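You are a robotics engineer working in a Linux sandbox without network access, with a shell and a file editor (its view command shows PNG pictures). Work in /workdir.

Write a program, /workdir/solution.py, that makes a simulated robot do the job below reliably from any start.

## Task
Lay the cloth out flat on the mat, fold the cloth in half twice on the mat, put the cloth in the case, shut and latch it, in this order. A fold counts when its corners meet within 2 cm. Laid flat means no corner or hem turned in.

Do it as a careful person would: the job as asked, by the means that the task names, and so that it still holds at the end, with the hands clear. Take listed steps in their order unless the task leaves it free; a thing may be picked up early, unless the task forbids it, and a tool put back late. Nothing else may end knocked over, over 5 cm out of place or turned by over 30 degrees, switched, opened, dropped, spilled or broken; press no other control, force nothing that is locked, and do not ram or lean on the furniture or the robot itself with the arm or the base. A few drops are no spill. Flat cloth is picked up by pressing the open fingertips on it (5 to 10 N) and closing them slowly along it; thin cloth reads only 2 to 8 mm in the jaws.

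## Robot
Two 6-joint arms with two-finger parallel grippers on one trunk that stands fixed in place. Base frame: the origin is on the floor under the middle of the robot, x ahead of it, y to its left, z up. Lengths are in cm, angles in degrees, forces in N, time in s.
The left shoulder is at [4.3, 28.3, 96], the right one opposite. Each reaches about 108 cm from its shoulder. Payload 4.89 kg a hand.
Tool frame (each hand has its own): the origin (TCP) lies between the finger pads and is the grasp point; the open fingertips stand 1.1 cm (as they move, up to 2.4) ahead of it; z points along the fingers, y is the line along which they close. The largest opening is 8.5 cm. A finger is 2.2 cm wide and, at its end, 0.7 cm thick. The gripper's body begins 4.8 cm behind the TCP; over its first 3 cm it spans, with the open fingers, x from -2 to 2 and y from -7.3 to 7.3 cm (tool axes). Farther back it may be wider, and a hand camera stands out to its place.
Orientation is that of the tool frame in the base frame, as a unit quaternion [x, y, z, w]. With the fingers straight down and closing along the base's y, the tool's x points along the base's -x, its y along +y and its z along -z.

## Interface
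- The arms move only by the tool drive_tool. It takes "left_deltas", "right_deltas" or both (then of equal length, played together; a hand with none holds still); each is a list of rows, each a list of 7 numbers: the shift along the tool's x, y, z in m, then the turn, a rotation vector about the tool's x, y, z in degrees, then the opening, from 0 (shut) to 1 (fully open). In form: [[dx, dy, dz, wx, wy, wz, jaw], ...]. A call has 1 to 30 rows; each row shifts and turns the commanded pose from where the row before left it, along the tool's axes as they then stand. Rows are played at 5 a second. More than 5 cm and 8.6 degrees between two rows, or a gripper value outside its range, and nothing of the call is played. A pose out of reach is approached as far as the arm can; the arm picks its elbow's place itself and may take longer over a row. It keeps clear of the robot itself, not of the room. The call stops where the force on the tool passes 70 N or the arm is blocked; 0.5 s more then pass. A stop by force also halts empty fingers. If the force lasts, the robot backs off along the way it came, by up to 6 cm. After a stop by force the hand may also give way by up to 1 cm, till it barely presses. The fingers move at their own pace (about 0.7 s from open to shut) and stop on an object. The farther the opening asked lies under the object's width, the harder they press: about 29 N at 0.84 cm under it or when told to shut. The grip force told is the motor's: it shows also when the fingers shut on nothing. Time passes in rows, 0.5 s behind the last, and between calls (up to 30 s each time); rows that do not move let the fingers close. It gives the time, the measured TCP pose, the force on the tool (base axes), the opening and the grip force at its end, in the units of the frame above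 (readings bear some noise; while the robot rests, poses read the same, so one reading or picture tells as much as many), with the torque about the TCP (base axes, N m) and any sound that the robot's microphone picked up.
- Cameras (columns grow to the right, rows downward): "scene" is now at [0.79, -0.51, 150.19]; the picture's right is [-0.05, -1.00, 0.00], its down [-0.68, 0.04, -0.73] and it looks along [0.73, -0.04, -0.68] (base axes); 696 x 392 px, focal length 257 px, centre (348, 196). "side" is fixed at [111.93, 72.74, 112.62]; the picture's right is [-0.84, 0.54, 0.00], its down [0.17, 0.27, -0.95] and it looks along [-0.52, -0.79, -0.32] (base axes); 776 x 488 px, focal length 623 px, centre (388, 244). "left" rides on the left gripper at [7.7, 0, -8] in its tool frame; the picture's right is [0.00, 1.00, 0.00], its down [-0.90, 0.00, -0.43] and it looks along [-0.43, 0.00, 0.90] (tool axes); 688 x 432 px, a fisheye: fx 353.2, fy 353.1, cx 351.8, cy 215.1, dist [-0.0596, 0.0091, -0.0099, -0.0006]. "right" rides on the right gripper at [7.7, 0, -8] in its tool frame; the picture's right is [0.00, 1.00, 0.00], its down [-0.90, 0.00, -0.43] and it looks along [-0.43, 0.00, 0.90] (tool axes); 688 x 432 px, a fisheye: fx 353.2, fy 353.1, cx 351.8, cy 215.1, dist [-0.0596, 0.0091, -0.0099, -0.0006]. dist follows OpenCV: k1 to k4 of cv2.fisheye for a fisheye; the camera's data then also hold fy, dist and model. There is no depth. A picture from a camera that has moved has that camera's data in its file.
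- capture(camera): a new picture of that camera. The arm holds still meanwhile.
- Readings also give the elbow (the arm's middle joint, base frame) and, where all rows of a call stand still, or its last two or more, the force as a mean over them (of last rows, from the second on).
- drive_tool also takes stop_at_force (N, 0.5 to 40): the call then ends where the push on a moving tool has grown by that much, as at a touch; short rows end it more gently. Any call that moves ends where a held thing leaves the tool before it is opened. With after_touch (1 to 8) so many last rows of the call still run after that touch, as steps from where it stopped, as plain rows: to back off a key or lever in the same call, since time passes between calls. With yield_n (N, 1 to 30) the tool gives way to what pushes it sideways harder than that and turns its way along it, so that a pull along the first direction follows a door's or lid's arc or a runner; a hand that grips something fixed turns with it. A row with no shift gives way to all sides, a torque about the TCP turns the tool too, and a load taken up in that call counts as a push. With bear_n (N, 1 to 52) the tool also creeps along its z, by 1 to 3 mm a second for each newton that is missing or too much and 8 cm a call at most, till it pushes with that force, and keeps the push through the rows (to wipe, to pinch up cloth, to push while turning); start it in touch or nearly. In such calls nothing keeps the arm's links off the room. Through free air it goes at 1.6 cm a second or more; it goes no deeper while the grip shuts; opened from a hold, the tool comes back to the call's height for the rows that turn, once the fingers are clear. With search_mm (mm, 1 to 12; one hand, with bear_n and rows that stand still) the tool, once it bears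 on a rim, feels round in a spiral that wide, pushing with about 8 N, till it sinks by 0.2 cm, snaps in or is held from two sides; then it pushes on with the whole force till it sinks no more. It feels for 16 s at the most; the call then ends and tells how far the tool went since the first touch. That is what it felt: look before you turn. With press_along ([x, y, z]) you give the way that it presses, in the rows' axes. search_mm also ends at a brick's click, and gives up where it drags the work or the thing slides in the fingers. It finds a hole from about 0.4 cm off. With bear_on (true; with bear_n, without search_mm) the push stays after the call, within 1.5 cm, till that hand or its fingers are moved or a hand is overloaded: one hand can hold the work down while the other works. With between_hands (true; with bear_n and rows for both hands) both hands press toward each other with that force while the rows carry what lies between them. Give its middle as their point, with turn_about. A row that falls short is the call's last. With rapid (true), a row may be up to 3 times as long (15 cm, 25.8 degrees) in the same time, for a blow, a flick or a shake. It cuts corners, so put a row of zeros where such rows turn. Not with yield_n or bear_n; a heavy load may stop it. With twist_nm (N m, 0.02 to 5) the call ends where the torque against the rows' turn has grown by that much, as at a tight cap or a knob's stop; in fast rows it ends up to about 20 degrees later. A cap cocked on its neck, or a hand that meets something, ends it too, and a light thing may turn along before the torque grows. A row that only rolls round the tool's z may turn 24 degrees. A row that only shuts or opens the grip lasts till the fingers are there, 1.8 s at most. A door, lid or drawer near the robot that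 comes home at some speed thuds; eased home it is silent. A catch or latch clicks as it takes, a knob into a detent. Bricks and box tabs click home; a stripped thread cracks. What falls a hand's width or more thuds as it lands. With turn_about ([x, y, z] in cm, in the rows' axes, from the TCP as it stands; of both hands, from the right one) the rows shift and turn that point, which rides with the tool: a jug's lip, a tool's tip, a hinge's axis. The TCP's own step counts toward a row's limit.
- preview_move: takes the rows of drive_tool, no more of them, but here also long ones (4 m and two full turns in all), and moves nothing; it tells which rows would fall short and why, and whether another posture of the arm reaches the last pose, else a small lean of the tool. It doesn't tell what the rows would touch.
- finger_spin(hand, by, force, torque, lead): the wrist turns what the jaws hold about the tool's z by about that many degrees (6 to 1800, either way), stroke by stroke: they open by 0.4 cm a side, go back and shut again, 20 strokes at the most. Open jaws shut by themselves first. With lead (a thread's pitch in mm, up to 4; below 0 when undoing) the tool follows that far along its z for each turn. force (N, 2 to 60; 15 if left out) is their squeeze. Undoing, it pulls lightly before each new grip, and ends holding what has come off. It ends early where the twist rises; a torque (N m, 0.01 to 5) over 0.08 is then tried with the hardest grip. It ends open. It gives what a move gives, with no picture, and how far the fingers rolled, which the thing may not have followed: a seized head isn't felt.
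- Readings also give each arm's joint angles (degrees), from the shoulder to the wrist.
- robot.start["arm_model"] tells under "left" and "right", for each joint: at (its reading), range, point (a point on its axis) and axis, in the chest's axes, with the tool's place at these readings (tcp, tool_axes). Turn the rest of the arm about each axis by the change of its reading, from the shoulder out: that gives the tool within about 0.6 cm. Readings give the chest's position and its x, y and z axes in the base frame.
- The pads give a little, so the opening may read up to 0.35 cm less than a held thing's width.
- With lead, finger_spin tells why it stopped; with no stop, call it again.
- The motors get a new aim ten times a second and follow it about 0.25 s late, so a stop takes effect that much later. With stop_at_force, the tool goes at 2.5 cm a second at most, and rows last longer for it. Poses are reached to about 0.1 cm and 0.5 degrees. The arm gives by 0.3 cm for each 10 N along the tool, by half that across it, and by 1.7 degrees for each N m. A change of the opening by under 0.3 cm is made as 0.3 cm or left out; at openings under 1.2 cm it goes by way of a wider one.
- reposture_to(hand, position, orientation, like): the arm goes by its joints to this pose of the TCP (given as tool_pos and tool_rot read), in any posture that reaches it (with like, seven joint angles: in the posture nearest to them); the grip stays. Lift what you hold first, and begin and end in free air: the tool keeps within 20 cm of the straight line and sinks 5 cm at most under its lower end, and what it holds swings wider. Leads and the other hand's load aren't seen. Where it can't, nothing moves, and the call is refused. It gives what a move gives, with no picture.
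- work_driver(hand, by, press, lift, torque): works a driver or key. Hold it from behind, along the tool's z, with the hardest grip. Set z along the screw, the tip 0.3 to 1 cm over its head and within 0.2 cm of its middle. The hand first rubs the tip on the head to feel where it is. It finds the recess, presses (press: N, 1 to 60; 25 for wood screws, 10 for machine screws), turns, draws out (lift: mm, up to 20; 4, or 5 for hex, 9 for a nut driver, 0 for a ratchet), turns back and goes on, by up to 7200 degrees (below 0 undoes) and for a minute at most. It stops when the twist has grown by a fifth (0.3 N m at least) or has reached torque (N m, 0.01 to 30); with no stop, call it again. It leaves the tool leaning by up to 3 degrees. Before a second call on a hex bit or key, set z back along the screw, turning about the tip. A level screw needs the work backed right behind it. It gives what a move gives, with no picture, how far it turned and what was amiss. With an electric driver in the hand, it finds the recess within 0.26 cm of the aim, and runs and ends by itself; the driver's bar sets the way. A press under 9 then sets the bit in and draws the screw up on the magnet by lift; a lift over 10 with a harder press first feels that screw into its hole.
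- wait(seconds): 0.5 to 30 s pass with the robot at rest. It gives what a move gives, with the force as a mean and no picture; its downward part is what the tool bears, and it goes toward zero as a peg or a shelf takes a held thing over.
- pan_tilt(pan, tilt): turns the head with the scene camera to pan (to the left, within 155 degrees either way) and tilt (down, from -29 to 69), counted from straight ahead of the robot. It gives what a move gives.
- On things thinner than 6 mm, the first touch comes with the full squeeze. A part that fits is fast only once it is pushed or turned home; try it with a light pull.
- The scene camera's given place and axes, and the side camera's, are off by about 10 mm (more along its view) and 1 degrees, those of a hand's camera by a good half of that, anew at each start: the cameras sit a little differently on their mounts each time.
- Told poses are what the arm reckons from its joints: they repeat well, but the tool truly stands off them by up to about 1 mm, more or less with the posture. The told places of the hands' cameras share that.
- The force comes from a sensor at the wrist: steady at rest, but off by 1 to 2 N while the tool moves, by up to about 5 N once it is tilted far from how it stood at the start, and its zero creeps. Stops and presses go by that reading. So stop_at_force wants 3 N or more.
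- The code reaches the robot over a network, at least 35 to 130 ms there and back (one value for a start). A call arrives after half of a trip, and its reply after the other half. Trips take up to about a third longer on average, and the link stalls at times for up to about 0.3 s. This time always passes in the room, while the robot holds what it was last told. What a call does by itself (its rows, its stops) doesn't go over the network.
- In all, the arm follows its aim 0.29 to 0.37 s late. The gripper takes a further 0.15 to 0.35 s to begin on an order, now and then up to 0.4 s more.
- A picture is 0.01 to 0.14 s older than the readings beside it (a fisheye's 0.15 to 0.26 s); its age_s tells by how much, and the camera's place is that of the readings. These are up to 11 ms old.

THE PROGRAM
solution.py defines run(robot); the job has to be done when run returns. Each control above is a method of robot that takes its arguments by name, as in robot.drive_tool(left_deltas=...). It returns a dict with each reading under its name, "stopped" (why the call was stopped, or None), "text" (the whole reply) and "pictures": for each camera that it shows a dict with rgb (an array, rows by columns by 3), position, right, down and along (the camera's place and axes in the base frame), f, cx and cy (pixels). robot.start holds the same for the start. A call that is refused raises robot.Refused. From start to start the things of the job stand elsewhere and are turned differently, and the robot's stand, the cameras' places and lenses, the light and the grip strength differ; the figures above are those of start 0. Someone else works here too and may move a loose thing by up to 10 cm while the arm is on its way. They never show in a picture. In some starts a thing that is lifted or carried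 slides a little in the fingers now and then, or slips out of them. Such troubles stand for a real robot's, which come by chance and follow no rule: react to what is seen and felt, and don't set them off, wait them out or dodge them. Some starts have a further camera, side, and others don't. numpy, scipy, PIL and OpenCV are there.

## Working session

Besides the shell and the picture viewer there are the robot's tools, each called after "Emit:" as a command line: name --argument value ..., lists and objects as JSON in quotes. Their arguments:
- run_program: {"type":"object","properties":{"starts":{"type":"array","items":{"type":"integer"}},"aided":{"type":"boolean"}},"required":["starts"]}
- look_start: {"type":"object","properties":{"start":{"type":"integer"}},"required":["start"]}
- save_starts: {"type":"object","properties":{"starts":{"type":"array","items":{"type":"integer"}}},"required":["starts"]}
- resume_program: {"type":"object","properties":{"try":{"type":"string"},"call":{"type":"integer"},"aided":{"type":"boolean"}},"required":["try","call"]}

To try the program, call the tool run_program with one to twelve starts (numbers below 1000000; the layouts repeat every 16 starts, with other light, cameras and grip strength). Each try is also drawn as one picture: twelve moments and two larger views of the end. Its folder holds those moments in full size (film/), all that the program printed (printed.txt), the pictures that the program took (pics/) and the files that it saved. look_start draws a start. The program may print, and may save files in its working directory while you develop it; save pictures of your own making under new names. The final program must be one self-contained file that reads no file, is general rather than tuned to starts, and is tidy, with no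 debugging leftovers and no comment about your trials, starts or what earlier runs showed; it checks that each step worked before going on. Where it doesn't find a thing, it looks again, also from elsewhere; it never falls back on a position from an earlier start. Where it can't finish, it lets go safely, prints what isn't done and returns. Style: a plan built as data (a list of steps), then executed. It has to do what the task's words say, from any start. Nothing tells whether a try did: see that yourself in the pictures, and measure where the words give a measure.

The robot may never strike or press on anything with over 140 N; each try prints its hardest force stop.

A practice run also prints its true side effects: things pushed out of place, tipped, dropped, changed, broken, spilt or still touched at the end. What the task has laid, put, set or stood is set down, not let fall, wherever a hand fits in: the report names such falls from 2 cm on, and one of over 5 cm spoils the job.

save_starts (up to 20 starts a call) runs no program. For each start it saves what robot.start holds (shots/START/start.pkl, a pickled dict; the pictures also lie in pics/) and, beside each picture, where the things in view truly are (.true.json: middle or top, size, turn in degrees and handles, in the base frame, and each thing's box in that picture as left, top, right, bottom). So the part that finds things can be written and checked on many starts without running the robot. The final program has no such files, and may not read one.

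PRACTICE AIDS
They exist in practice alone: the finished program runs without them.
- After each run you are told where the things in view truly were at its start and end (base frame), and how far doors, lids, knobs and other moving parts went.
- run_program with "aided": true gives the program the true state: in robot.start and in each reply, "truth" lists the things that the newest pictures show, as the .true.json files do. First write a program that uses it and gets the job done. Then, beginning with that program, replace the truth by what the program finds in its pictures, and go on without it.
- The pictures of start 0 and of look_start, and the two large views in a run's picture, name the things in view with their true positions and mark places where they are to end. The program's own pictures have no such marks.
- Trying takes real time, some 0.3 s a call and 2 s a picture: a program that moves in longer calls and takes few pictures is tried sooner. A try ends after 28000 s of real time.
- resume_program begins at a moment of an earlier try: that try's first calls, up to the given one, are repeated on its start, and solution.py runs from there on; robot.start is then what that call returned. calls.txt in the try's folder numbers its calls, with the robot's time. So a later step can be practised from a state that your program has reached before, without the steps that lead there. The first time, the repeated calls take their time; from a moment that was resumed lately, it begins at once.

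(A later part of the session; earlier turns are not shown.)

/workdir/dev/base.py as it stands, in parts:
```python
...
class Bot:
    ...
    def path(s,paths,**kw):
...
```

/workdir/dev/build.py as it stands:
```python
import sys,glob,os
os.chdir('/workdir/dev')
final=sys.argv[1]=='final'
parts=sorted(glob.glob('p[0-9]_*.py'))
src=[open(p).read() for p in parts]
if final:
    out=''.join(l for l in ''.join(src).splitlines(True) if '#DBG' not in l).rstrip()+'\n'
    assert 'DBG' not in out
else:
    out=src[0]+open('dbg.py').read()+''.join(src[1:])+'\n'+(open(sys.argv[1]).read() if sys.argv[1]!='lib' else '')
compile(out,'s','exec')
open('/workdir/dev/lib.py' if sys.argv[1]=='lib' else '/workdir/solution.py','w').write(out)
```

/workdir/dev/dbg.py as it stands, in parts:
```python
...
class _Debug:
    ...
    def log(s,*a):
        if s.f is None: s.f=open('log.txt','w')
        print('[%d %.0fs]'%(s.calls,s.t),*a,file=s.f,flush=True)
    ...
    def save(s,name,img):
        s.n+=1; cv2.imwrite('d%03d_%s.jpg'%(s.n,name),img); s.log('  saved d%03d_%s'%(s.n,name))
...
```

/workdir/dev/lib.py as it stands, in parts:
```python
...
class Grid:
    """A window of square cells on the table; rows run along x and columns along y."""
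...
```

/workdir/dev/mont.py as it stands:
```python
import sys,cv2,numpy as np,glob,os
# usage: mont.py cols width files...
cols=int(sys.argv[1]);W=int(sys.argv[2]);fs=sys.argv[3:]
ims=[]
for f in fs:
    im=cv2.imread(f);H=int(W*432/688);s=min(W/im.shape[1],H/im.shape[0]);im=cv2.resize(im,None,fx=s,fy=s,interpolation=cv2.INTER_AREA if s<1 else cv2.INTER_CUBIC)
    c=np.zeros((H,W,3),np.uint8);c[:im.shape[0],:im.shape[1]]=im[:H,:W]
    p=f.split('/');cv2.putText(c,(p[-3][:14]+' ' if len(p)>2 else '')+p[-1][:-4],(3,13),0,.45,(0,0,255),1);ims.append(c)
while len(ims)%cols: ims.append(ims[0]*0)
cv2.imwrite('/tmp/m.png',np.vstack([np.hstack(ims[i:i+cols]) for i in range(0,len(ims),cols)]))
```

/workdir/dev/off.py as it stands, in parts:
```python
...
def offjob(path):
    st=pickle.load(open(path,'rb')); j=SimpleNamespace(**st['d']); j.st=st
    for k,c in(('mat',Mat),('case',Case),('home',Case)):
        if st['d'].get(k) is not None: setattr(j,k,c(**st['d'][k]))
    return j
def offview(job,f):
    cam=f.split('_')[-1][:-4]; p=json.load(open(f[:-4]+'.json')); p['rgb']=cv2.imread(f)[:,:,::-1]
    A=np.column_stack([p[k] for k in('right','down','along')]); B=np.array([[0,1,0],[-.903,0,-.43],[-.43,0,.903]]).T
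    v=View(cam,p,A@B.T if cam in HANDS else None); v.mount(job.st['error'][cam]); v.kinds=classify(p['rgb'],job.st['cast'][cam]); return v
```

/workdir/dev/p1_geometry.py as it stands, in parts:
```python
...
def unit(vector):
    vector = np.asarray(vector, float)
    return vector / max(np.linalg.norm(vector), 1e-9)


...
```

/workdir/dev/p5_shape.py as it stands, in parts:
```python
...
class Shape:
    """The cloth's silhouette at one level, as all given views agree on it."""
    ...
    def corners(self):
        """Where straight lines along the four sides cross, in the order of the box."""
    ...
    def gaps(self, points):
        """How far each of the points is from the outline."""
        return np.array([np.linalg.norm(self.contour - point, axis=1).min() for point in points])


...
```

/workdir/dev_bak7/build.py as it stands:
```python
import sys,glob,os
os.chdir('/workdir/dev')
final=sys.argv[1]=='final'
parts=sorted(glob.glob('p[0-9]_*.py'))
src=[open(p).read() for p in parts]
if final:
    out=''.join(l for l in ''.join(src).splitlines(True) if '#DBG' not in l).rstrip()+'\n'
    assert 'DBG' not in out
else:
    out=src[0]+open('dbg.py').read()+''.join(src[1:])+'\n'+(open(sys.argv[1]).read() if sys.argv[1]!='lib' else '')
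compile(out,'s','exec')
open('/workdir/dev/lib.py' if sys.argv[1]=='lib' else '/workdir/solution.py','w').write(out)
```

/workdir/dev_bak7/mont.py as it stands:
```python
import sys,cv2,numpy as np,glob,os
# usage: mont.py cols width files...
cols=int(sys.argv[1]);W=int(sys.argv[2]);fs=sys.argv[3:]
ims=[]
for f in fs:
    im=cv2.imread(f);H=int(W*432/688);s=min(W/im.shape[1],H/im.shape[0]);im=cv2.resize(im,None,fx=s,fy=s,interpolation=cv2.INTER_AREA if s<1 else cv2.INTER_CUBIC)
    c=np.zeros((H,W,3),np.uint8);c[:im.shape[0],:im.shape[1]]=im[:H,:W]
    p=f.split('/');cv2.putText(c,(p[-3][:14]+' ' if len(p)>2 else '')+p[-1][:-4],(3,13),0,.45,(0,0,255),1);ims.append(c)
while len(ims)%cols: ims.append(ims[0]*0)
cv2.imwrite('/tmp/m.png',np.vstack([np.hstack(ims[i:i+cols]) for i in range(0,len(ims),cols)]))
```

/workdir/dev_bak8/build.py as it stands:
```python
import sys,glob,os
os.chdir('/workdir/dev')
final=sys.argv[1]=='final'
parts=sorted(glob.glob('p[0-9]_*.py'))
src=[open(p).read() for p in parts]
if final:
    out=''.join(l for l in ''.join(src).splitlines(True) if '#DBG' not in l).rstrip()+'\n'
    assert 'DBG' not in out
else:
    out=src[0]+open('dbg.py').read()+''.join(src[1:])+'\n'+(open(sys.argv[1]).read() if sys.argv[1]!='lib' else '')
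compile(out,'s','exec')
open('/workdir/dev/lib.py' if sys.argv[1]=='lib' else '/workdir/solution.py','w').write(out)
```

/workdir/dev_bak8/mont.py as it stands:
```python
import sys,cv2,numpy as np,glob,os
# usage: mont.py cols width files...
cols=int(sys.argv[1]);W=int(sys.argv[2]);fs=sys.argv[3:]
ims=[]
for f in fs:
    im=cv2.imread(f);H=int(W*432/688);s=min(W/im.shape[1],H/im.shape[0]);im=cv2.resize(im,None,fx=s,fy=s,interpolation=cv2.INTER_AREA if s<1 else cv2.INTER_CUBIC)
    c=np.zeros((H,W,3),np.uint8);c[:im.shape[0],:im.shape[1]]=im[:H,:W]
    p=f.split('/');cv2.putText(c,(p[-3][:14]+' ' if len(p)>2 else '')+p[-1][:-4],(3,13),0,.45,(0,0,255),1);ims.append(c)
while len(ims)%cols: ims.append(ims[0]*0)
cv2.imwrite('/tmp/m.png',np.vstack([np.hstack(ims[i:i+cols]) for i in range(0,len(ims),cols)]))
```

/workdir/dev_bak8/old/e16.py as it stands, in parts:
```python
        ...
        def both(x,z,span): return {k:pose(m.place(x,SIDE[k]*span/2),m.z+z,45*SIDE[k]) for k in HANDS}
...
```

```bash
cd /workdir; cat > /tmp/an18.py <<'EOF'
import re,sys,glob,numpy as np
from ast import literal_eval as L
print('per corner (NR, FR, NL, FL): flat z | outward flare, sideways shortfall')
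for run in sys.argv[1].split(','):
  for d in sorted(glob.glob('runs/'+run+'_*')):
    hist='';last=None;hx=None;o=None
    for l in open(d+'/log.txt'):
        if 'STEP lay' in l: hist=''; pin={}
        if 'GRIP' in l and 'gripK' in dir() : pass
        m=re.search(r'CHOOSE (\[.*?\])',l)
        if m: hist=''.join(x[0] for x in L(m[1]))+'+'
        m=re.search(r'drive.*l \[\s*(\S+)\s+(\S+)\s+(\S+).*r \[\s*(\S+)\s+(\S+)',l)
        if m:
            try: hx=(float(m[1]),float(m[2]),float(m[4]),float(m[5]))
            except: pass
        m=re.search(r'TRUE cloth (.*?) (\[\[.*?\]\])',l)
        if not m: continue
        K=np.array(L(m[2])); t=m[1]
        if t=='pinched':
            left=np.argsort(-K[:,1])[:2]; right=np.argsort(-K[:,1])[2:]
            o=[*right[np.argsort(K[right,0])],*left[np.argsort(K[left,0])]]; flat=last[o]
        if t=='before comb' and o is not None:
            P=K[o]; x=(hx[0]+hx[2])/2; y=(hx[1]+hx[3])/2
            fl=(P[:,0]-x)*[-1,1,-1,1]; sh=13.7-np.abs(P[:,1]-y)
            print('%-8s %-9s'%(run+'/'+d.split('start')[1],hist),' | '.join('%4.1f %4.1f %4.1f'%(flat[i,2]-74.3,fl[i],sh[i]) for i in range(4)))
        last=K
EOF
python3 /tmp/an18.py 096,097,098,099,100,101,102,103
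```

```text
per corner (NR, FR, NL, FL): flat z | outward flare, sideways shortfall
096/48   o+         0.0  0.8  0.1 |  0.0  0.2  0.1 |  0.2  0.3 -0.2 |  0.8  0.6  0.6
096/53   o+         0.2  1.7 -0.1 |  0.0 -0.7  0.8 |  0.0  0.8  0.2 |  0.1  0.5 -0.4
096/55   o+         0.0  0.3 -0.4 |  0.0  0.9  0.4 |  0.0 -0.9  0.3 |  0.6  2.0 -0.1
096/56   ot+        0.4  1.2 -0.1 |  0.0 -0.2 -0.4 |  0.1  1.1  0.0 |  0.0  0.8  0.1
096/58   o+         0.3  0.6  0.3 |  0.0  1.6  0.2 |  0.0 -0.0  0.0 |  0.0  1.8  0.4
096/58   ot+        0.2  0.2 -0.0 |  0.0  1.4 -0.2 |  0.0 -0.2  0.1 |  0.0  1.6  0.5
096/59   ottat+     0.0 -0.3 -0.5 |  0.0  0.9 -0.4 |  0.0 -1.0  0.4 |  0.0  1.3  0.1
096/60   ootta+     0.0  1.4  0.1 |  0.0  1.0 -0.1 |  0.2  0.0 -0.2 |  0.2  0.5  0.4
096/61   +          0.0 -0.5 -0.4 |  0.0  0.9 -0.1 |  0.3  0.1  0.2 |  0.0  0.8 -0.2
096/63   ootit+     0.1  0.7  0.2 |  0.0  0.6  0.0 |  0.0  0.9 -0.3 |  0.0 -0.7  0.7
097/65   ottai+     0.0  0.1  0.4 |  0.0 -0.1  0.2 |  0.5 -0.1 -0.4 |  0.9  2.0  0.8
097/66   oai+       0.0 -0.6 -0.3 |  0.5  1.3  0.3 |  0.7 -0.6  0.4 |  0.0  1.6 -0.2
097/66   oo+        0.0  0.1 -0.1 |  1.1  1.5  1.4 |  0.1 -0.0  0.0 |  0.0  1.0  0.8
097/67   ot+        0.3  0.8  0.4 |  0.6  0.4 -0.6 |  0.0 -0.2 -0.3 |  0.0  0.4  0.3
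097/68   o+         0.0 -0.0  0.2 |  0.0  0.1 -0.3 |  0.2  1.9 -0.5 |  0.8  0.6  0.6
097/69   +          0.3  1.1  0.3 |  0.0  1.0  0.8 |  0.0  0.1 -0.3 |  1.1  2.5  0.2
097/70   ott+       0.1 -0.7 -0.5 |  0.0  3.0  0.5 |  0.0 -0.7  0.4 |  0.0  0.7 -0.1
097/73   oott+      0.0 -0.2  0.4 |  0.1  0.3 -0.2 |  0.0 -0.0  0.6 |  0.0  0.7  0.5
097/74   o+         0.0  0.1  0.2 |  0.0  0.1 -0.4 |  0.0  0.2 -0.2 |  0.4  1.8  0.8
097/74   ot+        0.0 -0.6 -0.1 |  0.7  1.7  1.1 |  0.0 -0.3  0.4 |  0.0  0.2  0.1
097/76   +          0.4  1.0 -0.1 |  2.2  2.5  1.2 |  0.0 -0.4 -0.2 |  0.2  1.6 -0.3
097/78   ott+       0.0 -0.8  0.2 |  0.0  0.9  0.2 |  0.0 -0.8  0.3 |  0.1  1.1 -0.2
097/78   fo+        0.0  0.4 -0.4 |  0.0 -0.2  0.1 |  0.0 -0.1  0.6 |  1.2  1.4  1.4
097/79   o+         0.0  0.8  0.1 |  0.0  0.4 -0.1 |  0.0 -0.1 -0.2 |  0.0  0.6  0.5
098/53              0.0 -0.3  0.4 |  0.0  0.6  0.1 |  0.0 -0.5 -0.5 |  0.0  1.1  0.2
099/53              0.0  0.9  0.2 |  0.0  0.3  0.2 |  0.0 -0.3 -0.4 |  0.0  1.6  0.2
100/53              0.0 -0.0  0.4 |  0.0  0.2  0.3 |  0.0  0.1 -0.6 |  0.0  1.4  0.1
102/80   o+         0.0 -0.2  0.3 |  0.0  0.7  0.3 |  0.0  0.6 -0.3 |  0.0  0.4 -0.1
102/80   fo+        0.0 -0.1  0.0 |  0.0  0.1  0.0 |  0.0 -0.2 -0.2 |  0.6  0.5  0.5
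102/81   oot+       0.0 -0.4  0.1 |  0.0  0.4  0.2 |  0.9 -0.5  0.4 |  0.0  1.7  0.1
102/82   o+         0.2  0.7  0.4 |  0.0 -0.3 -0.1 |  0.0 -0.4 -0.2 |  0.4  2.2  1.4
102/83   oooait+    0.0 -0.1 -0.5 |  0.0  0.4  0.5 |  0.8 -0.1  0.8 |  0.0  0.8 -0.3
102/84   o+         0.0  0.9  0.3 |  0.7  2.4  0.0 |  0.0 -0.0 -0.7 |  0.0  3.3  1.5
102/85   o+         0.5 -0.5 -0.1 |  0.1  1.2  0.7 |  0.0  0.2  0.0 |  0.0  1.5  0.6
102/85   oi+        0.0  1.1  0.0 |  1.4  2.0  0.6 |  0.3  0.6  0.0 |  0.7  0.2  0.2
102/86   oti+       0.0 -0.3 -0.2 |  0.8  1.9  0.7 |  0.0 -1.1  0.3 |  2.4  1.9  0.4
102/86   ot+        0.9  0.9  0.3 |  0.9  1.5  0.1 |  0.0  1.1 -0.2 |  0.0  0.9  0.8
102/87   o+         0.1  0.5  0.1 |  0.0  0.3  0.0 |  0.2  0.3 -0.4 |  0.8  2.7  1.2
102/87   fo+        0.0 -0.2  0.4 |  0.0  0.3 -0.1 |  0.6 -0.1  0.1 |  0.0  0.4  0.8
102/89   ot+        0.6  0.7  0.5 |  0.5  1.1 -0.3 |  0.5 -0.1 -0.6 |  0.7  3.6  1.5
102/90   oo+        0.6  0.5  0.3 |  0.0  1.1 -0.5 |  0.0 -1.1 -0.2 |  0.0  1.1  0.5
102/92   oot+       0.0 -0.7 -0.1 |  0.0  1.0  0.5 |  0.0  0.5 -0.1 |  0.0  0.2 -0.1
103/100  o+         0.1  0.1  0.2 |  0.0  0.5  0.0 |  0.0 -1.0 -0.5 |  0.0  3.2  1.4
103/101  o+         0.0  0.2  0.5 |  0.0  1.2  0.1 |  0.0 -0.1 -0.3 |  0.0  1.6  0.4
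103/101  ooaia+     1.5  1.8  0.7 |  0.0 -0.3  0.3 |  0.0 -0.7 -0.2 |  0.3  1.0  0.1
103/103  o+         0.0  0.2 -0.1 |  0.0 -0.0 -0.1 |  0.1  1.2  0.1 |  0.1  1.2  0.3
103/104  o+         0.2  1.0  0.6 |  0.0  0.7 -0.4 |  0.0 -0.8 -0.3 |  0.0  2.8  1.1
103/106  ot+        0.5  0.5  0.1 |  0.0  1.3 -0.1 |  0.0  0.2  0.0 |  0.5  1.6  0.9
103/106  foait+     0.0 -1.1  0.0 |  0.0  1.4  0.5 |  0.0 -0.0  0.9 |  0.0  1.5 -0.2
103/107  o+         0.1  0.4  0.1 |  1.5  1.5  0.4 |  0.0 -0.6 -0.1 |  0.0  1.3  1.0
103/107  fo+        0.4  1.1  0.2 |  0.0 -0.4  0.5 |  0.1  0.8 -0.2 |  0.0  0.4  0.6
103/108  oo+        0.0  1.2  0.1 |  1.0  1.9  0.7 |  0.0  1.4 -0.1 |  0.0  0.1 -0.1
103/108  fo+        0.0 -0.2  0.8 |  0.2  1.6 -0.4 |  0.0  0.1 -0.7 |  0.0  2.4  1.2
103/111  o+         0.0  0.1  0.4 |  0.0  1.5  0.1 |  0.0 -1.1 -0.4 |  0.3  2.5  0.3
103/96   o+         0.0 -0.2  0.7 |  0.0  0.2  0.3 |  0.0  0.0 -0.5 |  0.0  1.7  0.1
103/96   fotia+     0.0 -1.0  0.1 |  0.0  1.2 -0.2 |  0.0  0.7 -0.1 |  1.3  2.1  0.6
103/97   +          0.0 -0.6 -0.2 |  0.0  1.0  0.3 |  0.0  0.4 -0.1 |  0.0  1.0 -0.4
103/97   fo+        0.1  0.8  0.1 |  0.0  0.9  0.8 |  0.0 -0.7  0.2 |  0.0  0.7 -0.2
103/98   o+         1.6  1.5  0.9 |  0.4  0.7 -0.2 |  0.0 -0.8  0.2 |  0.7  3.1  0.9
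103/99   ottai+     0.9  0.9  0.4 |  0.9  0.7  0.1 |  0.0 -0.7 -0.4 |  1.7  2.3  1.4
```

```bash
cd /workdir; cat > /tmp/an19.py <<'EOF'
import re,sys,glob,numpy as np
from ast import literal_eval as L
def info(K):
    # per corner: name, z, inward offset from the parallelogram of the others (rough), handedness
    c=K[:,:2].mean(0); hand=np.sign(np.cross(K[1,:2]-K[0,:2],K[2,:2]-K[1,:2]))
    out=[]
    for i in range(4):
        n=('F' if K[i,0]>c[0] else 'N')+('L' if K[i,1]>c[1] else 'R')
        d=np.linalg.norm(K[i,:2]-K[i-2,:2])
        out.append('%s z%.1f'%(n,K[i,2]-74.3))
    return ('+' if hand>0 else '-')+' '+' | '.join(out)+'  diag %.1f %.1f'%(np.linalg.norm(K[0,:2]-K[2,:2]),np.linalg.norm(K[1,:2]-K[3,:2]))
import warnings; warnings.simplefilter('ignore')
for run in sys.argv[1].split(','):
  for d in sorted(glob.glob('runs/'+run+'_*')):
    rows=[];K=None;big=False
    for l in open(d+'/log.txt'):
        m=re.search(r'TRUE cloth look (\[\[.*?\]\]).*open (\S+)',l)
        if m: K=np.array(L(m[1])); op=float(m[2])
        m=re.search(r'CHOOSE (\[.*?\])|STEP fold the cloth once',l)
        if m and K is not None:
            h=''.join(x[0] for x in L(m[1])) if m[1] else 'FOLD'
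            if op>0.9: rows.append('   %-8s %s'%(h,info(K))); big|=K[:,2].max()>75.4
    if big and len(rows)>1: print(d[5:]); print('\n'.join(rows))
EOF
python3 /tmp/an19.py 096,097,102,103
```

```text
096_start50
   ooo      + FL z0.0 | NL z-0.2 | NR z0.4 | FR z2.6  diag 37.3 32.7
   oooi     + FL z0.0 | NL z-0.1 | NR z0.5 | FR z2.4  diag 37.1 37.8
   FOLD     + FL z0.0 | NL z0.0 | NR z0.7 | FR z1.3  diag 38.5 38.1
096_start59
   ot       - FR z0.0 | NR z0.1 | NL z1.8 | FL z0.0  diag 38.3 38.1
   ott      - FR z0.0 | NR z0.0 | NL z1.3 | FL z0.0  diag 38.2 38.3
   otta     + NR z0.0 | FR z0.0 | FL z-0.2 | NL z-0.2  diag 39.1 39.0
   ottat    + NR z0.1 | FR z0.0 | FL z0.0 | NL z0.0  diag 39.1 38.5
   FOLD     + NR z0.0 | FR z0.0 | FL z0.0 | NL z0.0  diag 39.2 39.0
096_start60
   oot      - FL z0.0 | FR z0.0 | NR z1.2 | NL z0.0  diag 38.1 38.7
   oott     - FL z0.0 | FR z0.0 | NR z1.0 | NL z0.0  diag 38.5 38.7
   ootta    + NL z0.0 | NR z-0.1 | FR z0.2 | FL z0.1  diag 38.8 38.7
   FOLD     + NL z0.2 | NR z0.0 | FR z0.0 | FL z0.2  diag 39.2 38.6
097_start65
   ot       + NL z0.6 | NR z0.0 | FR z0.0 | FL z2.0  diag 38.8 36.6
   ott      + NL z0.6 | NR z0.0 | FR z0.0 | FL z2.0  diag 38.9 36.7
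   otta     - FL z0.0 | FR z0.0 | NR z1.3 | NL z0.0  diag 38.3 35.6
   ottai    - FL z0.0 | FR z0.0 | NR z1.2 | NL z0.0  diag 37.8 35.8
   FOLD     + NL z0.5 | NR z0.0 | FR z0.0 | FL z0.9  diag 38.9 38.0
097_start66
   oa       + NR z0.0 | FR z0.5 | FL z-0.2 | NL z0.8  diag 39.3 36.5
   oai      + NR z0.0 | FR z0.5 | FL z-0.2 | NL z0.8  diag 39.0 37.7
   FOLD     + NR z0.0 | FR z0.5 | FL z0.0 | NL z0.7  diag 39.3 37.9
   oo       + FL z-0.2 | NL z0.4 | NR z0.0 | FR z1.6  diag 36.3 35.8
   FOLD     + FL z0.0 | NL z0.1 | NR z0.0 | FR z1.1  diag 38.3 36.6
097_start68
   FOLD     + FR z0.0 | FL z0.8 | NL z0.2 | NR z0.0  diag 39.1 37.9
   fot      - NL z0.0 | FL z0.4 | FR z0.0 | NR z0.0  diag 38.0 36.8
   fott     - NL z0.1 | FL z0.4 | FR z0.0 | NR z0.0  diag 37.0 37.1
   fotta    + FL z1.7 | NL z0.0 | NR z0.5 | FR z0.0  diag 37.1 37.3
   FOLD     + FL z1.9 | NL z0.0 | NR z0.4 | FR z0.0  diag 38.0 38.1
097_start69
   ot       - FR z0.0 | NR z0.2 | NL z1.0 | FL z3.1  diag 37.8 35.0
   oti      - FR z0.0 | NR z0.2 | NL z0.5 | FL z0.4  diag 37.7 38.7
   FOLD     - FR z0.0 | NR z0.2 | NL z0.0 | FL z1.1  diag 38.1 38.4
   t        - FR z0.0 | NR z0.2 | NL z0.2 | FL z1.2  diag 38.1 38.0
   FOLD     - FR z0.0 | NR z0.2 | NL z0.0 | FL z1.3  diag 38.3 38.1
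   FOLD     - FR z0.0 | NR z0.3 | NL z0.0 | FL z1.4  diag 38.3 38.1
   FOLD     - FR z0.0 | NR z0.3 | NL z0.0 | FL z1.1  diag 38.2 38.5
097_start76
   ooaia    + FL z1.2 | NL z0.0 | NR z0.0 | FR z1.2  diag 37.7 33.2
   ooaiai   + FL z1.1 | NL z0.0 | NR z0.0 | FR z2.2  diag 37.8 37.0
   ooaiaia  - NL z0.0 | FL z0.3 | FR z0.4 | NR z0.0  diag 38.7 35.9
   ooaiaiai - NL z-0.2 | FL z0.2 | FR z0.2 | NR z0.0  diag 38.1 34.9
   ooaiaiaia + FL z0.1 | NL z0.0 | NR z-0.2 | FR z1.1  diag 38.9 34.8
   ooaiaiaiai + FL z0.0 | NL z0.0 | NR z-0.2 | FR z2.2  diag 38.7 37.6
   FOLD     + FL z0.2 | NL z0.1 | NR z0.4 | FR z2.2  diag 39.0 37.4
   FOLD     + FL z0.2 | NL z0.2 | NR z0.0 | FR z2.2  diag 39.0 37.4
   FOLD     + FL z0.2 | NL z0.0 | NR z0.4 | FR z2.2  diag 39.0 37.5
097_start78
   ot       - FR z0.0 | NR z0.2 | NL z0.0 | FL z0.9  diag 38.6 38.1
   ott      - FR z0.0 | NR z0.2 | NL z0.0 | FL z0.9  diag 38.8 38.3
   FOLD     + NR z0.0 | FR z0.0 | FL z0.1 | NL z0.0  diag 38.8 38.5
   FOLD     + NR z0.0 | FR z0.0 | FL z1.2 | NL z0.0  diag 37.6 38.8
097_start79
   FOLD     + NL z0.0 | NR z0.0 | FR z0.0 | FL z0.0  diag 39.2 38.4
   foot     + FL z1.1 | NL z0.0 | NR z0.0 | FR z2.3  diag 38.4 35.0
   footi    + FL z1.0 | NL z0.0 | NR z0.0 | FR z2.3  diag 38.5 34.6
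102_start81
   oot      + FL z0.0 | NL z0.8 | NR z0.0 | FR z0.0  diag 39.1 37.0
   FOLD     + FL z0.0 | NL z0.9 | NR z0.0 | FR z0.0  diag 39.1 38.4
   oot      - FL z0.2 | FR z1.6 | NR z0.4 | NL z0.4  diag 38.6 36.6
   ooti     - FL z0.1 | FR z0.0 | NR z0.3 | NL z0.4  diag 38.3 38.8
   ootit    - FL z0.2 | FR z0.0 | NR z0.3 | NL z0.2  diag 38.8 38.7
102_start83
   oooa     - FL z0.0 | FR z0.0 | NR z0.0 | NL z1.4  diag 38.4 37.1
   oooai    - FL z0.0 | FR z0.0 | NR z0.0 | NL z1.0  diag 39.0 37.2
   oooait   - FL z0.0 | FR z0.0 | NR z0.0 | NL z0.8  diag 37.6 37.9
   FOLD     - FL z0.0 | FR z0.0 | NR z0.0 | NL z0.8  diag 37.1 37.5
102_start85
   FOLD     - NR z0.5 | NL z0.0 | FL z0.0 | FR z0.1  diag 38.9 38.4
   o        - FL z0.7 | FR z3.6 | NR z0.0 | NL z0.3  diag 37.4 35.0
   oi       - FL z0.8 | FR z3.5 | NR z0.0 | NL z0.0  diag 37.4 36.1
   FOLD     - FL z0.7 | FR z1.4 | NR z0.0 | NL z0.3  diag 38.8 38.5
102_start86
   ot       + NL z0.0 | NR z0.0 | FR z0.0 | FL z0.8  diag 36.5 36.7
   oti      + NL z0.0 | NR z0.0 | FR z0.0 | FL z0.8  diag 36.3 36.6
   FOLD     - FL z2.4 | FR z0.8 | NR z0.0 | NL z0.0  diag 36.8 37.9
   ot       - FR z0.9 | NR z0.8 | NL z0.0 | FL z0.0  diag 38.6 36.9
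   FOLD     - FR z0.9 | NR z0.9 | NL z0.0 | FL z0.0  diag 38.5 38.1
103_start100
   FOLD     + FR z0.0 | FL z0.0 | NL z0.0 | NR z0.1  diag 39.3 38.5
   fot      - FL z0.0 | FR z0.0 | NR z0.0 | NL z0.4  diag 39.1 36.5
   fott     - FL z0.0 | FR z0.0 | NR z0.7 | NL z0.2  diag 38.6 36.3
   fotti    - FL z0.0 | FR z0.0 | NR z0.3 | NL z0.0  diag 37.8 35.9
   fottia   + NL z0.0 | NR z0.9 | FR z1.2 | FL z1.0  diag 38.7 36.5
   fottiat  + NL z0.0 | NR z0.7 | FR z1.3 | FL z1.1  diag 39.1 37.1
103_start101
   FOLD     - FR z0.0 | NR z0.0 | NL z0.0 | FL z0.0  diag 39.3 37.9
   ooa      + FL z0.0 | NL z0.0 | NR z1.3 | FR z0.0  diag 38.3 36.7
   ooai     + FL z0.0 | NL z0.0 | NR z1.2 | FR z0.0  diag 37.2 35.7
   ooaia    - NL z0.0 | FL z0.3 | FR z0.0 | NR z1.5  diag 39.3 37.3
   FOLD     - NL z0.0 | FL z0.3 | FR z0.0 | NR z1.5  diag 39.2 38.2
103_start106
   ot       - FR z0.0 | NR z0.3 | NL z0.3 | FL z0.8  diag 39.1 37.8
   FOLD     - FR z0.0 | NR z0.5 | NL z0.0 | FL z0.5  diag 39.2 37.8
   foa      + NR z0.0 | FR z0.0 | FL z0.6 | NL z2.3  diag 38.2 34.5
   foai     + NR z0.0 | FR z0.0 | FL z-0.2 | NL z1.7  diag 38.2 37.3
   foait    + NR z0.0 | FR z0.0 | FL z0.0 | NL z1.1  diag 38.8 36.7
   FOLD     + NR z0.0 | FR z0.0 | FL z0.0 | NL z0.0  diag 39.0 37.6
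103_start107
   FOLD     - FR z1.5 | NR z0.1 | NL z0.0 | FL z0.0  diag 37.8 38.3
   FOLD     + FR z0.0 | FL z0.0 | NL z0.1 | NR z0.4  diag 38.0 38.3
103_start108
   oo       + FL z0.0 | NL z0.0 | NR z-0.2 | FR z3.3  diag 36.2 34.9
   FOLD     + FL z0.0 | NL z0.0 | NR z0.0 | FR z1.0  diag 38.3 38.7
   FOLD     - NL z0.0 | FL z0.0 | FR z0.2 | NR z0.0  diag 39.2 38.3
103_start96
   FOLD     + NL z0.0 | NR z0.0 | FR z0.0 | FL z0.0  diag 39.3 38.6
   fot      - FL z0.4 | FR z0.3 | NR z0.0 | NL z0.0  diag 39.0 37.3
   foti     - FL z0.3 | FR z0.3 | NR z0.0 | NL z0.0  diag 39.0 37.1
   fotia    + NL z0.0 | NR z0.0 | FR z0.0 | FL z0.9  diag 39.0 37.0
   FOLD     + NL z0.0 | NR z0.0 | FR z0.0 | FL z1.3  diag 38.9 38.3
103_start98
   FOLD     + FR z0.4 | FL z0.7 | NL z0.0 | NR z1.6  diag 38.6 37.1
   fot      - FR z0.3 | NR z0.0 | NL z1.7 | FL z0.0  diag 37.2 35.7
   foti     - FR z0.2 | NR z0.0 | NL z0.8 | FL z0.0  diag 38.3 35.2
   fotit    - FR z0.3 | NR z0.0 | NL z0.7 | FL z0.0  diag 39.0 37.2
   fotiti   - FR z0.2 | NR z0.0 | NL z0.7 | FL z0.0  diag 38.4 36.0
   fotitia  + NR z0.0 | FR z0.8 | FL z-0.2 | NL z1.1  diag 39.0 36.8
   fotitiai + NR z0.4 | FR z0.8 | FL z-0.2 | NL z1.2  diag 38.5 36.3
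   fotitiaia - FR z0.3 | NR z0.0 | NL z0.8 | FL z-0.2  diag 38.9 37.5
   fotitiaiai - FR z0.3 | NR z0.0 | NL z0.8 | FL z-0.2  diag 38.7 38.4
103_start99
   ot       + FR z0.8 | FL z1.4 | NL z0.0 | NR z0.8  diag 38.8 36.4
   ott      + FR z0.1 | FL z1.3 | NL z0.0 | NR z0.8  diag 39.0 36.6
   otta     - NR z0.0 | NL z0.0 | FL z0.1 | FR z0.0  diag 39.1 35.7
   ottai    - NR z0.0 | NL z1.2 | FL z0.4 | FR z0.0  diag 36.7 33.2
   FOLD     + FR z0.9 | FL z1.7 | NL z0.0 | NR z0.9  diag 38.5 36.8
   foa      + NL z0.0 | NR z1.8 | FR z0.0 | FL z1.0  diag 39.1 34.3
```

```bash
cd /workdir; cat dev/off.py; ls runs/103_start99/*.pkl; ls runs/103_start99/pics | head -3; ls runs/103_start99/pics | wc -l; python3 dev/mont.py 4 500 $(ls runs/103_start{99,100,96,98,103,106,107,108,111,97}/d*_stowed.jpg)
```

```text
import sys; sys.path.insert(0,'/workdir/dev')
from lib import *
import glob,json
from types import SimpleNamespace
pal=np.array([[0,0,0],[90,90,90],[60,100,160],[200,80,30],[0,230,255],[150,160,0]],np.uint8)
def offjob(path):
    st=pickle.load(open(path,'rb')); j=SimpleNamespace(**st['d']); j.st=st
    for k,c in(('mat',Mat),('case',Case),('home',Case)):
        if st['d'].get(k) is not None: setattr(j,k,c(**st['d'][k]))
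    return j
def offview(job,f):
    cam=f.split('_')[-1][:-4]; p=json.load(open(f[:-4]+'.json')); p['rgb']=cv2.imread(f)[:,:,::-1]
    A=np.column_stack([p[k] for k in('right','down','along')]); B=np.array([[0,1,0],[-.903,0,-.43],[-.43,0,.903]]).T
    v=View(cam,p,A@B.T if cam in HANDS else None); v.mount(job.st['error'][cam]); v.kinds=classify(p['rgb'],job.st['cast'][cam]); return v
runs/103_start99/folded_364.pkl
runs/103_start99/state_0_0.pkl
runs/103_start99/state_1_36.pkl
runs/103_start99/state_2_40.pkl
runs/103_start99/state_3_415.pkl
runs/103_start99/state_3_83.pkl
runs/103_start99/state_4_308.pkl
runs/103_start99/state_5_337.pkl
runs/103_start99/state_6_364.pkl
runs/103_start99/stowed_415.pkl
000_left.json
000_left.png
000_right.json
276
```

View /tmp/m.png

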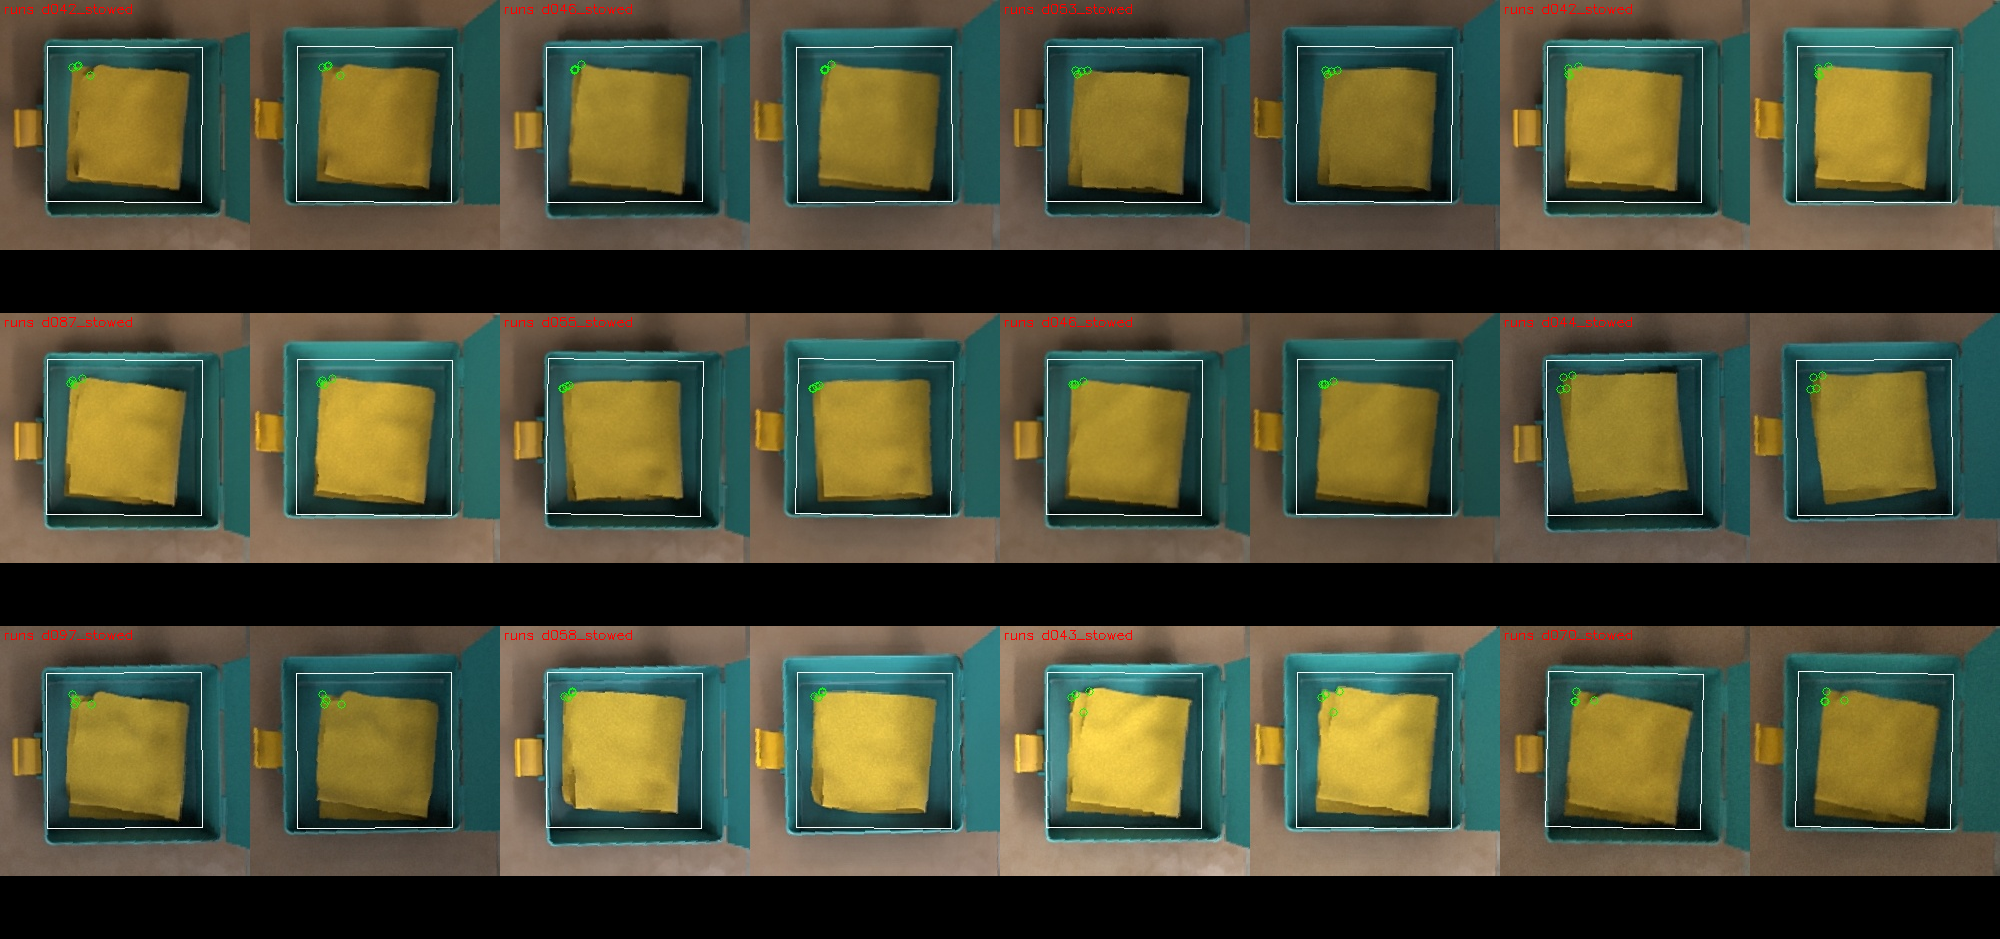

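```bash
cd /workdir/dev; python3 build.py lib; cat > /tmp/st1.py <<'EOF'
import sys; sys.path.insert(0,'/workdir/dev')
from off import *
import re,os
from ast import literal_eval as L
rows=[]
for run in sys.argv[1].split(','):
  for d in sorted(glob.glob('/workdir/runs/'+run+'_*')):
    sts=sorted(glob.glob(d+'/state_3_*.pkl'))
    if not sts: continue
    job=offjob(sts[0]); pics=sorted(glob.glob(d+'/pics/*.png'))
    views=[]
    for l in open(d+'/log.txt'):
        m=re.match(r'\[(\d+) .*?view (\w+)',l)
        if m: views.append((int(m[1]),m[2]))
        m=re.search(r'TRUE cloth look (\[\[.*?\]\]).*open (\S+)',l)
        if m and float(m[2])>0.96 and {v[1] for v in views[-2:]}=={'left','right'}:
            K=np.array(L(m[1]))
            fs=[d+'/pics/%03d_%s.png'%v for v in views[-2:]]
            if not all(map(os.path.exists,fs)): print('no',fs,pics[10:14]); sys.exit()
            vs=[offview(job,f) for f in fs]
            g=Grid(K[:,:2].mean(0),40,0.1); both=Shape(job,vs,g); C=both.corners(); one=[Shape(job,[v],g) for v in vs]
            for i in range(4):
                t=K[np.argmin(np.linalg.norm(K[:,:2]-C[i],axis=1))]; w=unit(C[i]-C[i-2])
                s=[((o.contour-C[i])@w).max() for o in one]; k=[(C[i]-v.position[:2])@w/(v.position[2]-74.4) for v in vs]
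                rows.append((i,t[2]-74.3,(t[:2]-C[i])@w,(s[0]-s[1])/(k[0]-k[1]),both.gaps(C)[i],*s))
R=np.array(rows); np.save('/tmp/st1.npy',R)
for i in range(4):
    r=R[R[:,0]==i]; print('corner',i,len(r))
    lo=r[r[:,1]<0.4]; print('  low: zest mean %.2f sd %.2f max %.2f  gap mean %.2f sd %.2f'%(lo[:,3].mean(),lo[:,3].std(),lo[:,3].max(),lo[:,4].mean(),lo[:,4].std()))
    for x in sorted(r[r[:,1]>0.75].tolist(),key=lambda x:x[1]): print('   z %.1f inset %.1f zest %.2f gap %.2f'%tuple(x[1:5]))
EOF
python3 /tmp/st1.py 102,103
```

```text
no ['/workdir/runs/102_start80/pics/164_left.png', '/workdir/runs/102_start80/pics/165_right.png'] ['/workdir/runs/102_start80/pics/032_right.png', '/workdir/runs/102_start80/pics/036_right.png', '/workdir/runs/102_start80/pics/039_right.png', '/workdir/runs/102_start80/pics/049_left.png']
```

```bash
cd /workdir/runs/102_start80; ls pics | grep png | sed -n 1,30p | tr '\n' ' '; echo; grep "view" log.txt | head -14; head -40 calls.txt | cut -c1-80
```

```text
000_left.png 000_right.png 000_scene.png 000_side.png 008_scene.png 012_left.png 015_left.png 019_left.png 023_left.png 028_right.png 032_right.png 036_right.png 039_right.png 049_left.png 050_right.png 057_scene.png 060_right.png 064_right.png 068_right.png 081_right.png 084_right.png 089_scene.png 092_left.png 096_left.png 099_left.png 113_right.png 116_right.png 120_right.png 128_side.png 135_left.png 
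[7 8s]   view scene 0
[10 15s]   view left 1
[13 19s]   view left 2
[16 25s]   view left 3
[19 30s]   view left 4
[23 40s]   view right 5
[26 44s]   view right 6
[29 50s]   view right 7
[32 55s]   view right 8
[39 77s]   view left 9
[40 77s]   view right 10
[45 85s]   view scene 11
[48 90s]   view right 12
[51 94s]   view right 13
1 2.8 s drive_tool
2 4.7 s drive_tool
3 6.2 s wait
4 8.1 s drive_tool
5 9.2 s pan_tilt
6 10.3 s wait
7 10.3 s capture
8 14.7 s drive_tool
9 15.8 s wait
10 15.8 s capture
11 19.4 s drive_tool
12 20.4 s wait
13 20.5 s capture
14 25.2 s drive_tool
15 26.3 s wait
16 26.3 s capture
17 29.9 s drive_tool
18 30.9 s wait
19 31.0 s capture
20 35.1 s drive_tool
21 39.5 s drive_tool
22 40.5 s wait
23 40.6 s capture
24 44.3 s drive_tool
25 45.4 s wait
26 45.4 s capture
27 50.2 s drive_tool
28 51.2 s wait
29 51.3 s capture
30 54.9 s drive_tool
31 55.9 s wait
32 56.0 s capture
33 60.1 s drive_tool
34 65.2 s drive_tool
35 67.5 s drive_tool
36 72.8 s drive_tool
37 76.8 s drive_tool
38 77.8 s wait
39 77.8 s capture
40 77.9 s capture
```

```bash
cd /workdir/dev; cat >> off.py <<'EOF'
def picmap(d):
    import os
    calls=[int(l.split()[0]) for l in open(d+'/calls.txt') if 'capture' in l]
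    pics=sorted((p for p in glob.glob(d+'/pics/*.png') if not os.path.basename(p).startswith('000_')),key=lambda p:int(os.path.basename(p).split('_')[0]))
    if len(calls)!=len(pics): print('mismatch',d,len(calls),len(pics))
    return dict(zip(calls,pics))
EOF
sed -i "s#pics=sorted(glob.glob(d+'/pics/\*.png'))#pics=picmap(d)#; s#fs=\[d+'/pics/%03d_%s.png'%v for v in views\[-2:\]\]#fs=[pics.get(v[0],'') for v in views[-2:]]#; s#print('no',fs,pics\[10:14\]); sys.exit()#continue#" /tmp/st1.py; python3 /tmp/st1.py 102,103
```

```text
corner 0 72
  low: zest mean 0.10 sd 0.44 max 1.66  gap mean 0.30 sd 0.34
   z 0.8 inset -1.7 zest 0.57 gap 1.05
   z 0.8 inset -0.2 zest 0.90 gap 0.07
   z 0.8 inset 0.2 zest 0.72 gap 0.08
   z 0.8 inset -0.1 zest 0.71 gap 0.08
   z 0.8 inset -0.4 zest 1.03 gap 0.47
   z 0.8 inset -0.5 zest 0.83 gap 0.41
   z 0.9 inset -0.4 zest 1.17 gap 0.27
   z 1.0 inset 0.1 zest 1.09 gap 0.29
   z 1.1 inset -1.8 zest 1.18 gap 1.73
   z 1.1 inset -1.8 zest 0.87 gap 1.49
   z 1.2 inset -2.3 zest 0.71 gap 1.71
   z 1.7 inset -0.8 zest 1.65 gap 0.90
   z 1.7 inset -1.4 zest 1.25 gap 0.94
corner 1 72
  low: zest mean -0.08 sd 0.38 max 1.28  gap mean 0.53 sd 0.44
   z 0.8 inset -0.5 zest 0.89 gap 0.03
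   z 0.8 inset -0.5 zest 0.71 gap 0.05
   z 0.8 inset -0.3 zest 0.67 gap 0.17
   z 0.8 inset -0.9 zest 0.49 gap 0.70
   z 0.8 inset -0.5 zest 0.52 gap 0.13
   z 0.8 inset -0.5 zest 0.53 gap 0.15
   z 0.9 inset -2.1 zest 0.61 gap 1.12
   z 1.0 inset -1.5 zest 1.05 gap 0.69
   z 1.1 inset -0.7 zest 0.99 gap 0.58
   z 1.3 inset -0.8 zest 1.25 gap 0.10
   z 1.3 inset -1.4 zest 1.27 gap 0.48
   z 1.4 inset -1.5 zest 1.42 gap 0.49
   z 1.7 inset -1.4 zest 1.80 gap 0.50
   z 2.4 inset -1.9 zest 0.70 gap 0.46
corner 2 72
  low: zest mean 0.01 sd 0.36 max 1.24  gap mean 0.36 sd 0.30
   z 0.8 inset -0.6 zest 0.25 gap 0.23
   z 0.8 inset -0.4 zest 1.12 gap 0.30
   z 0.8 inset -0.4 zest 1.13 gap 0.39
   z 0.8 inset -0.7 zest 0.35 gap 0.39
   z 0.9 inset -0.5 zest 1.14 gap 0.24
   z 0.9 inset -0.5 zest 1.12 gap 0.19
   z 0.9 inset -0.4 zest 0.17 gap 0.02
   z 1.0 inset -0.6 zest 0.74 gap 0.17
   z 1.1 inset -2.0 zest 0.38 gap 1.08
   z 1.3 inset -0.4 zest 0.90 gap 0.09
   z 1.4 inset -0.6 zest 1.06 gap 0.06
   z 1.5 inset -1.3 zest 1.09 gap 0.55
   z 1.6 inset -2.3 zest 1.65 gap 1.63
corner 3 72
  low: zest mean -0.36 sd 0.36 max 0.75  gap mean 0.38 sd 0.42
   z 0.8 inset -1.3 zest -0.08 gap 1.06
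   z 0.8 inset -0.4 zest 0.53 gap 0.29
   z 0.8 inset -0.4 zest 0.90 gap 0.26
   z 0.9 inset -0.2 zest 0.52 gap 0.25
   z 0.9 inset -0.6 zest 0.89 gap 0.51
   z 1.3 inset -0.9 zest 0.53 gap 0.90
   z 1.5 inset -1.3 zest 0.29 gap 1.04
   z 1.5 inset -0.7 zest 0.39 gap 0.71
   z 1.6 inset -1.0 zest 1.35 gap 0.74
   z 1.8 inset -2.6 zest 0.88 gap 1.73
```

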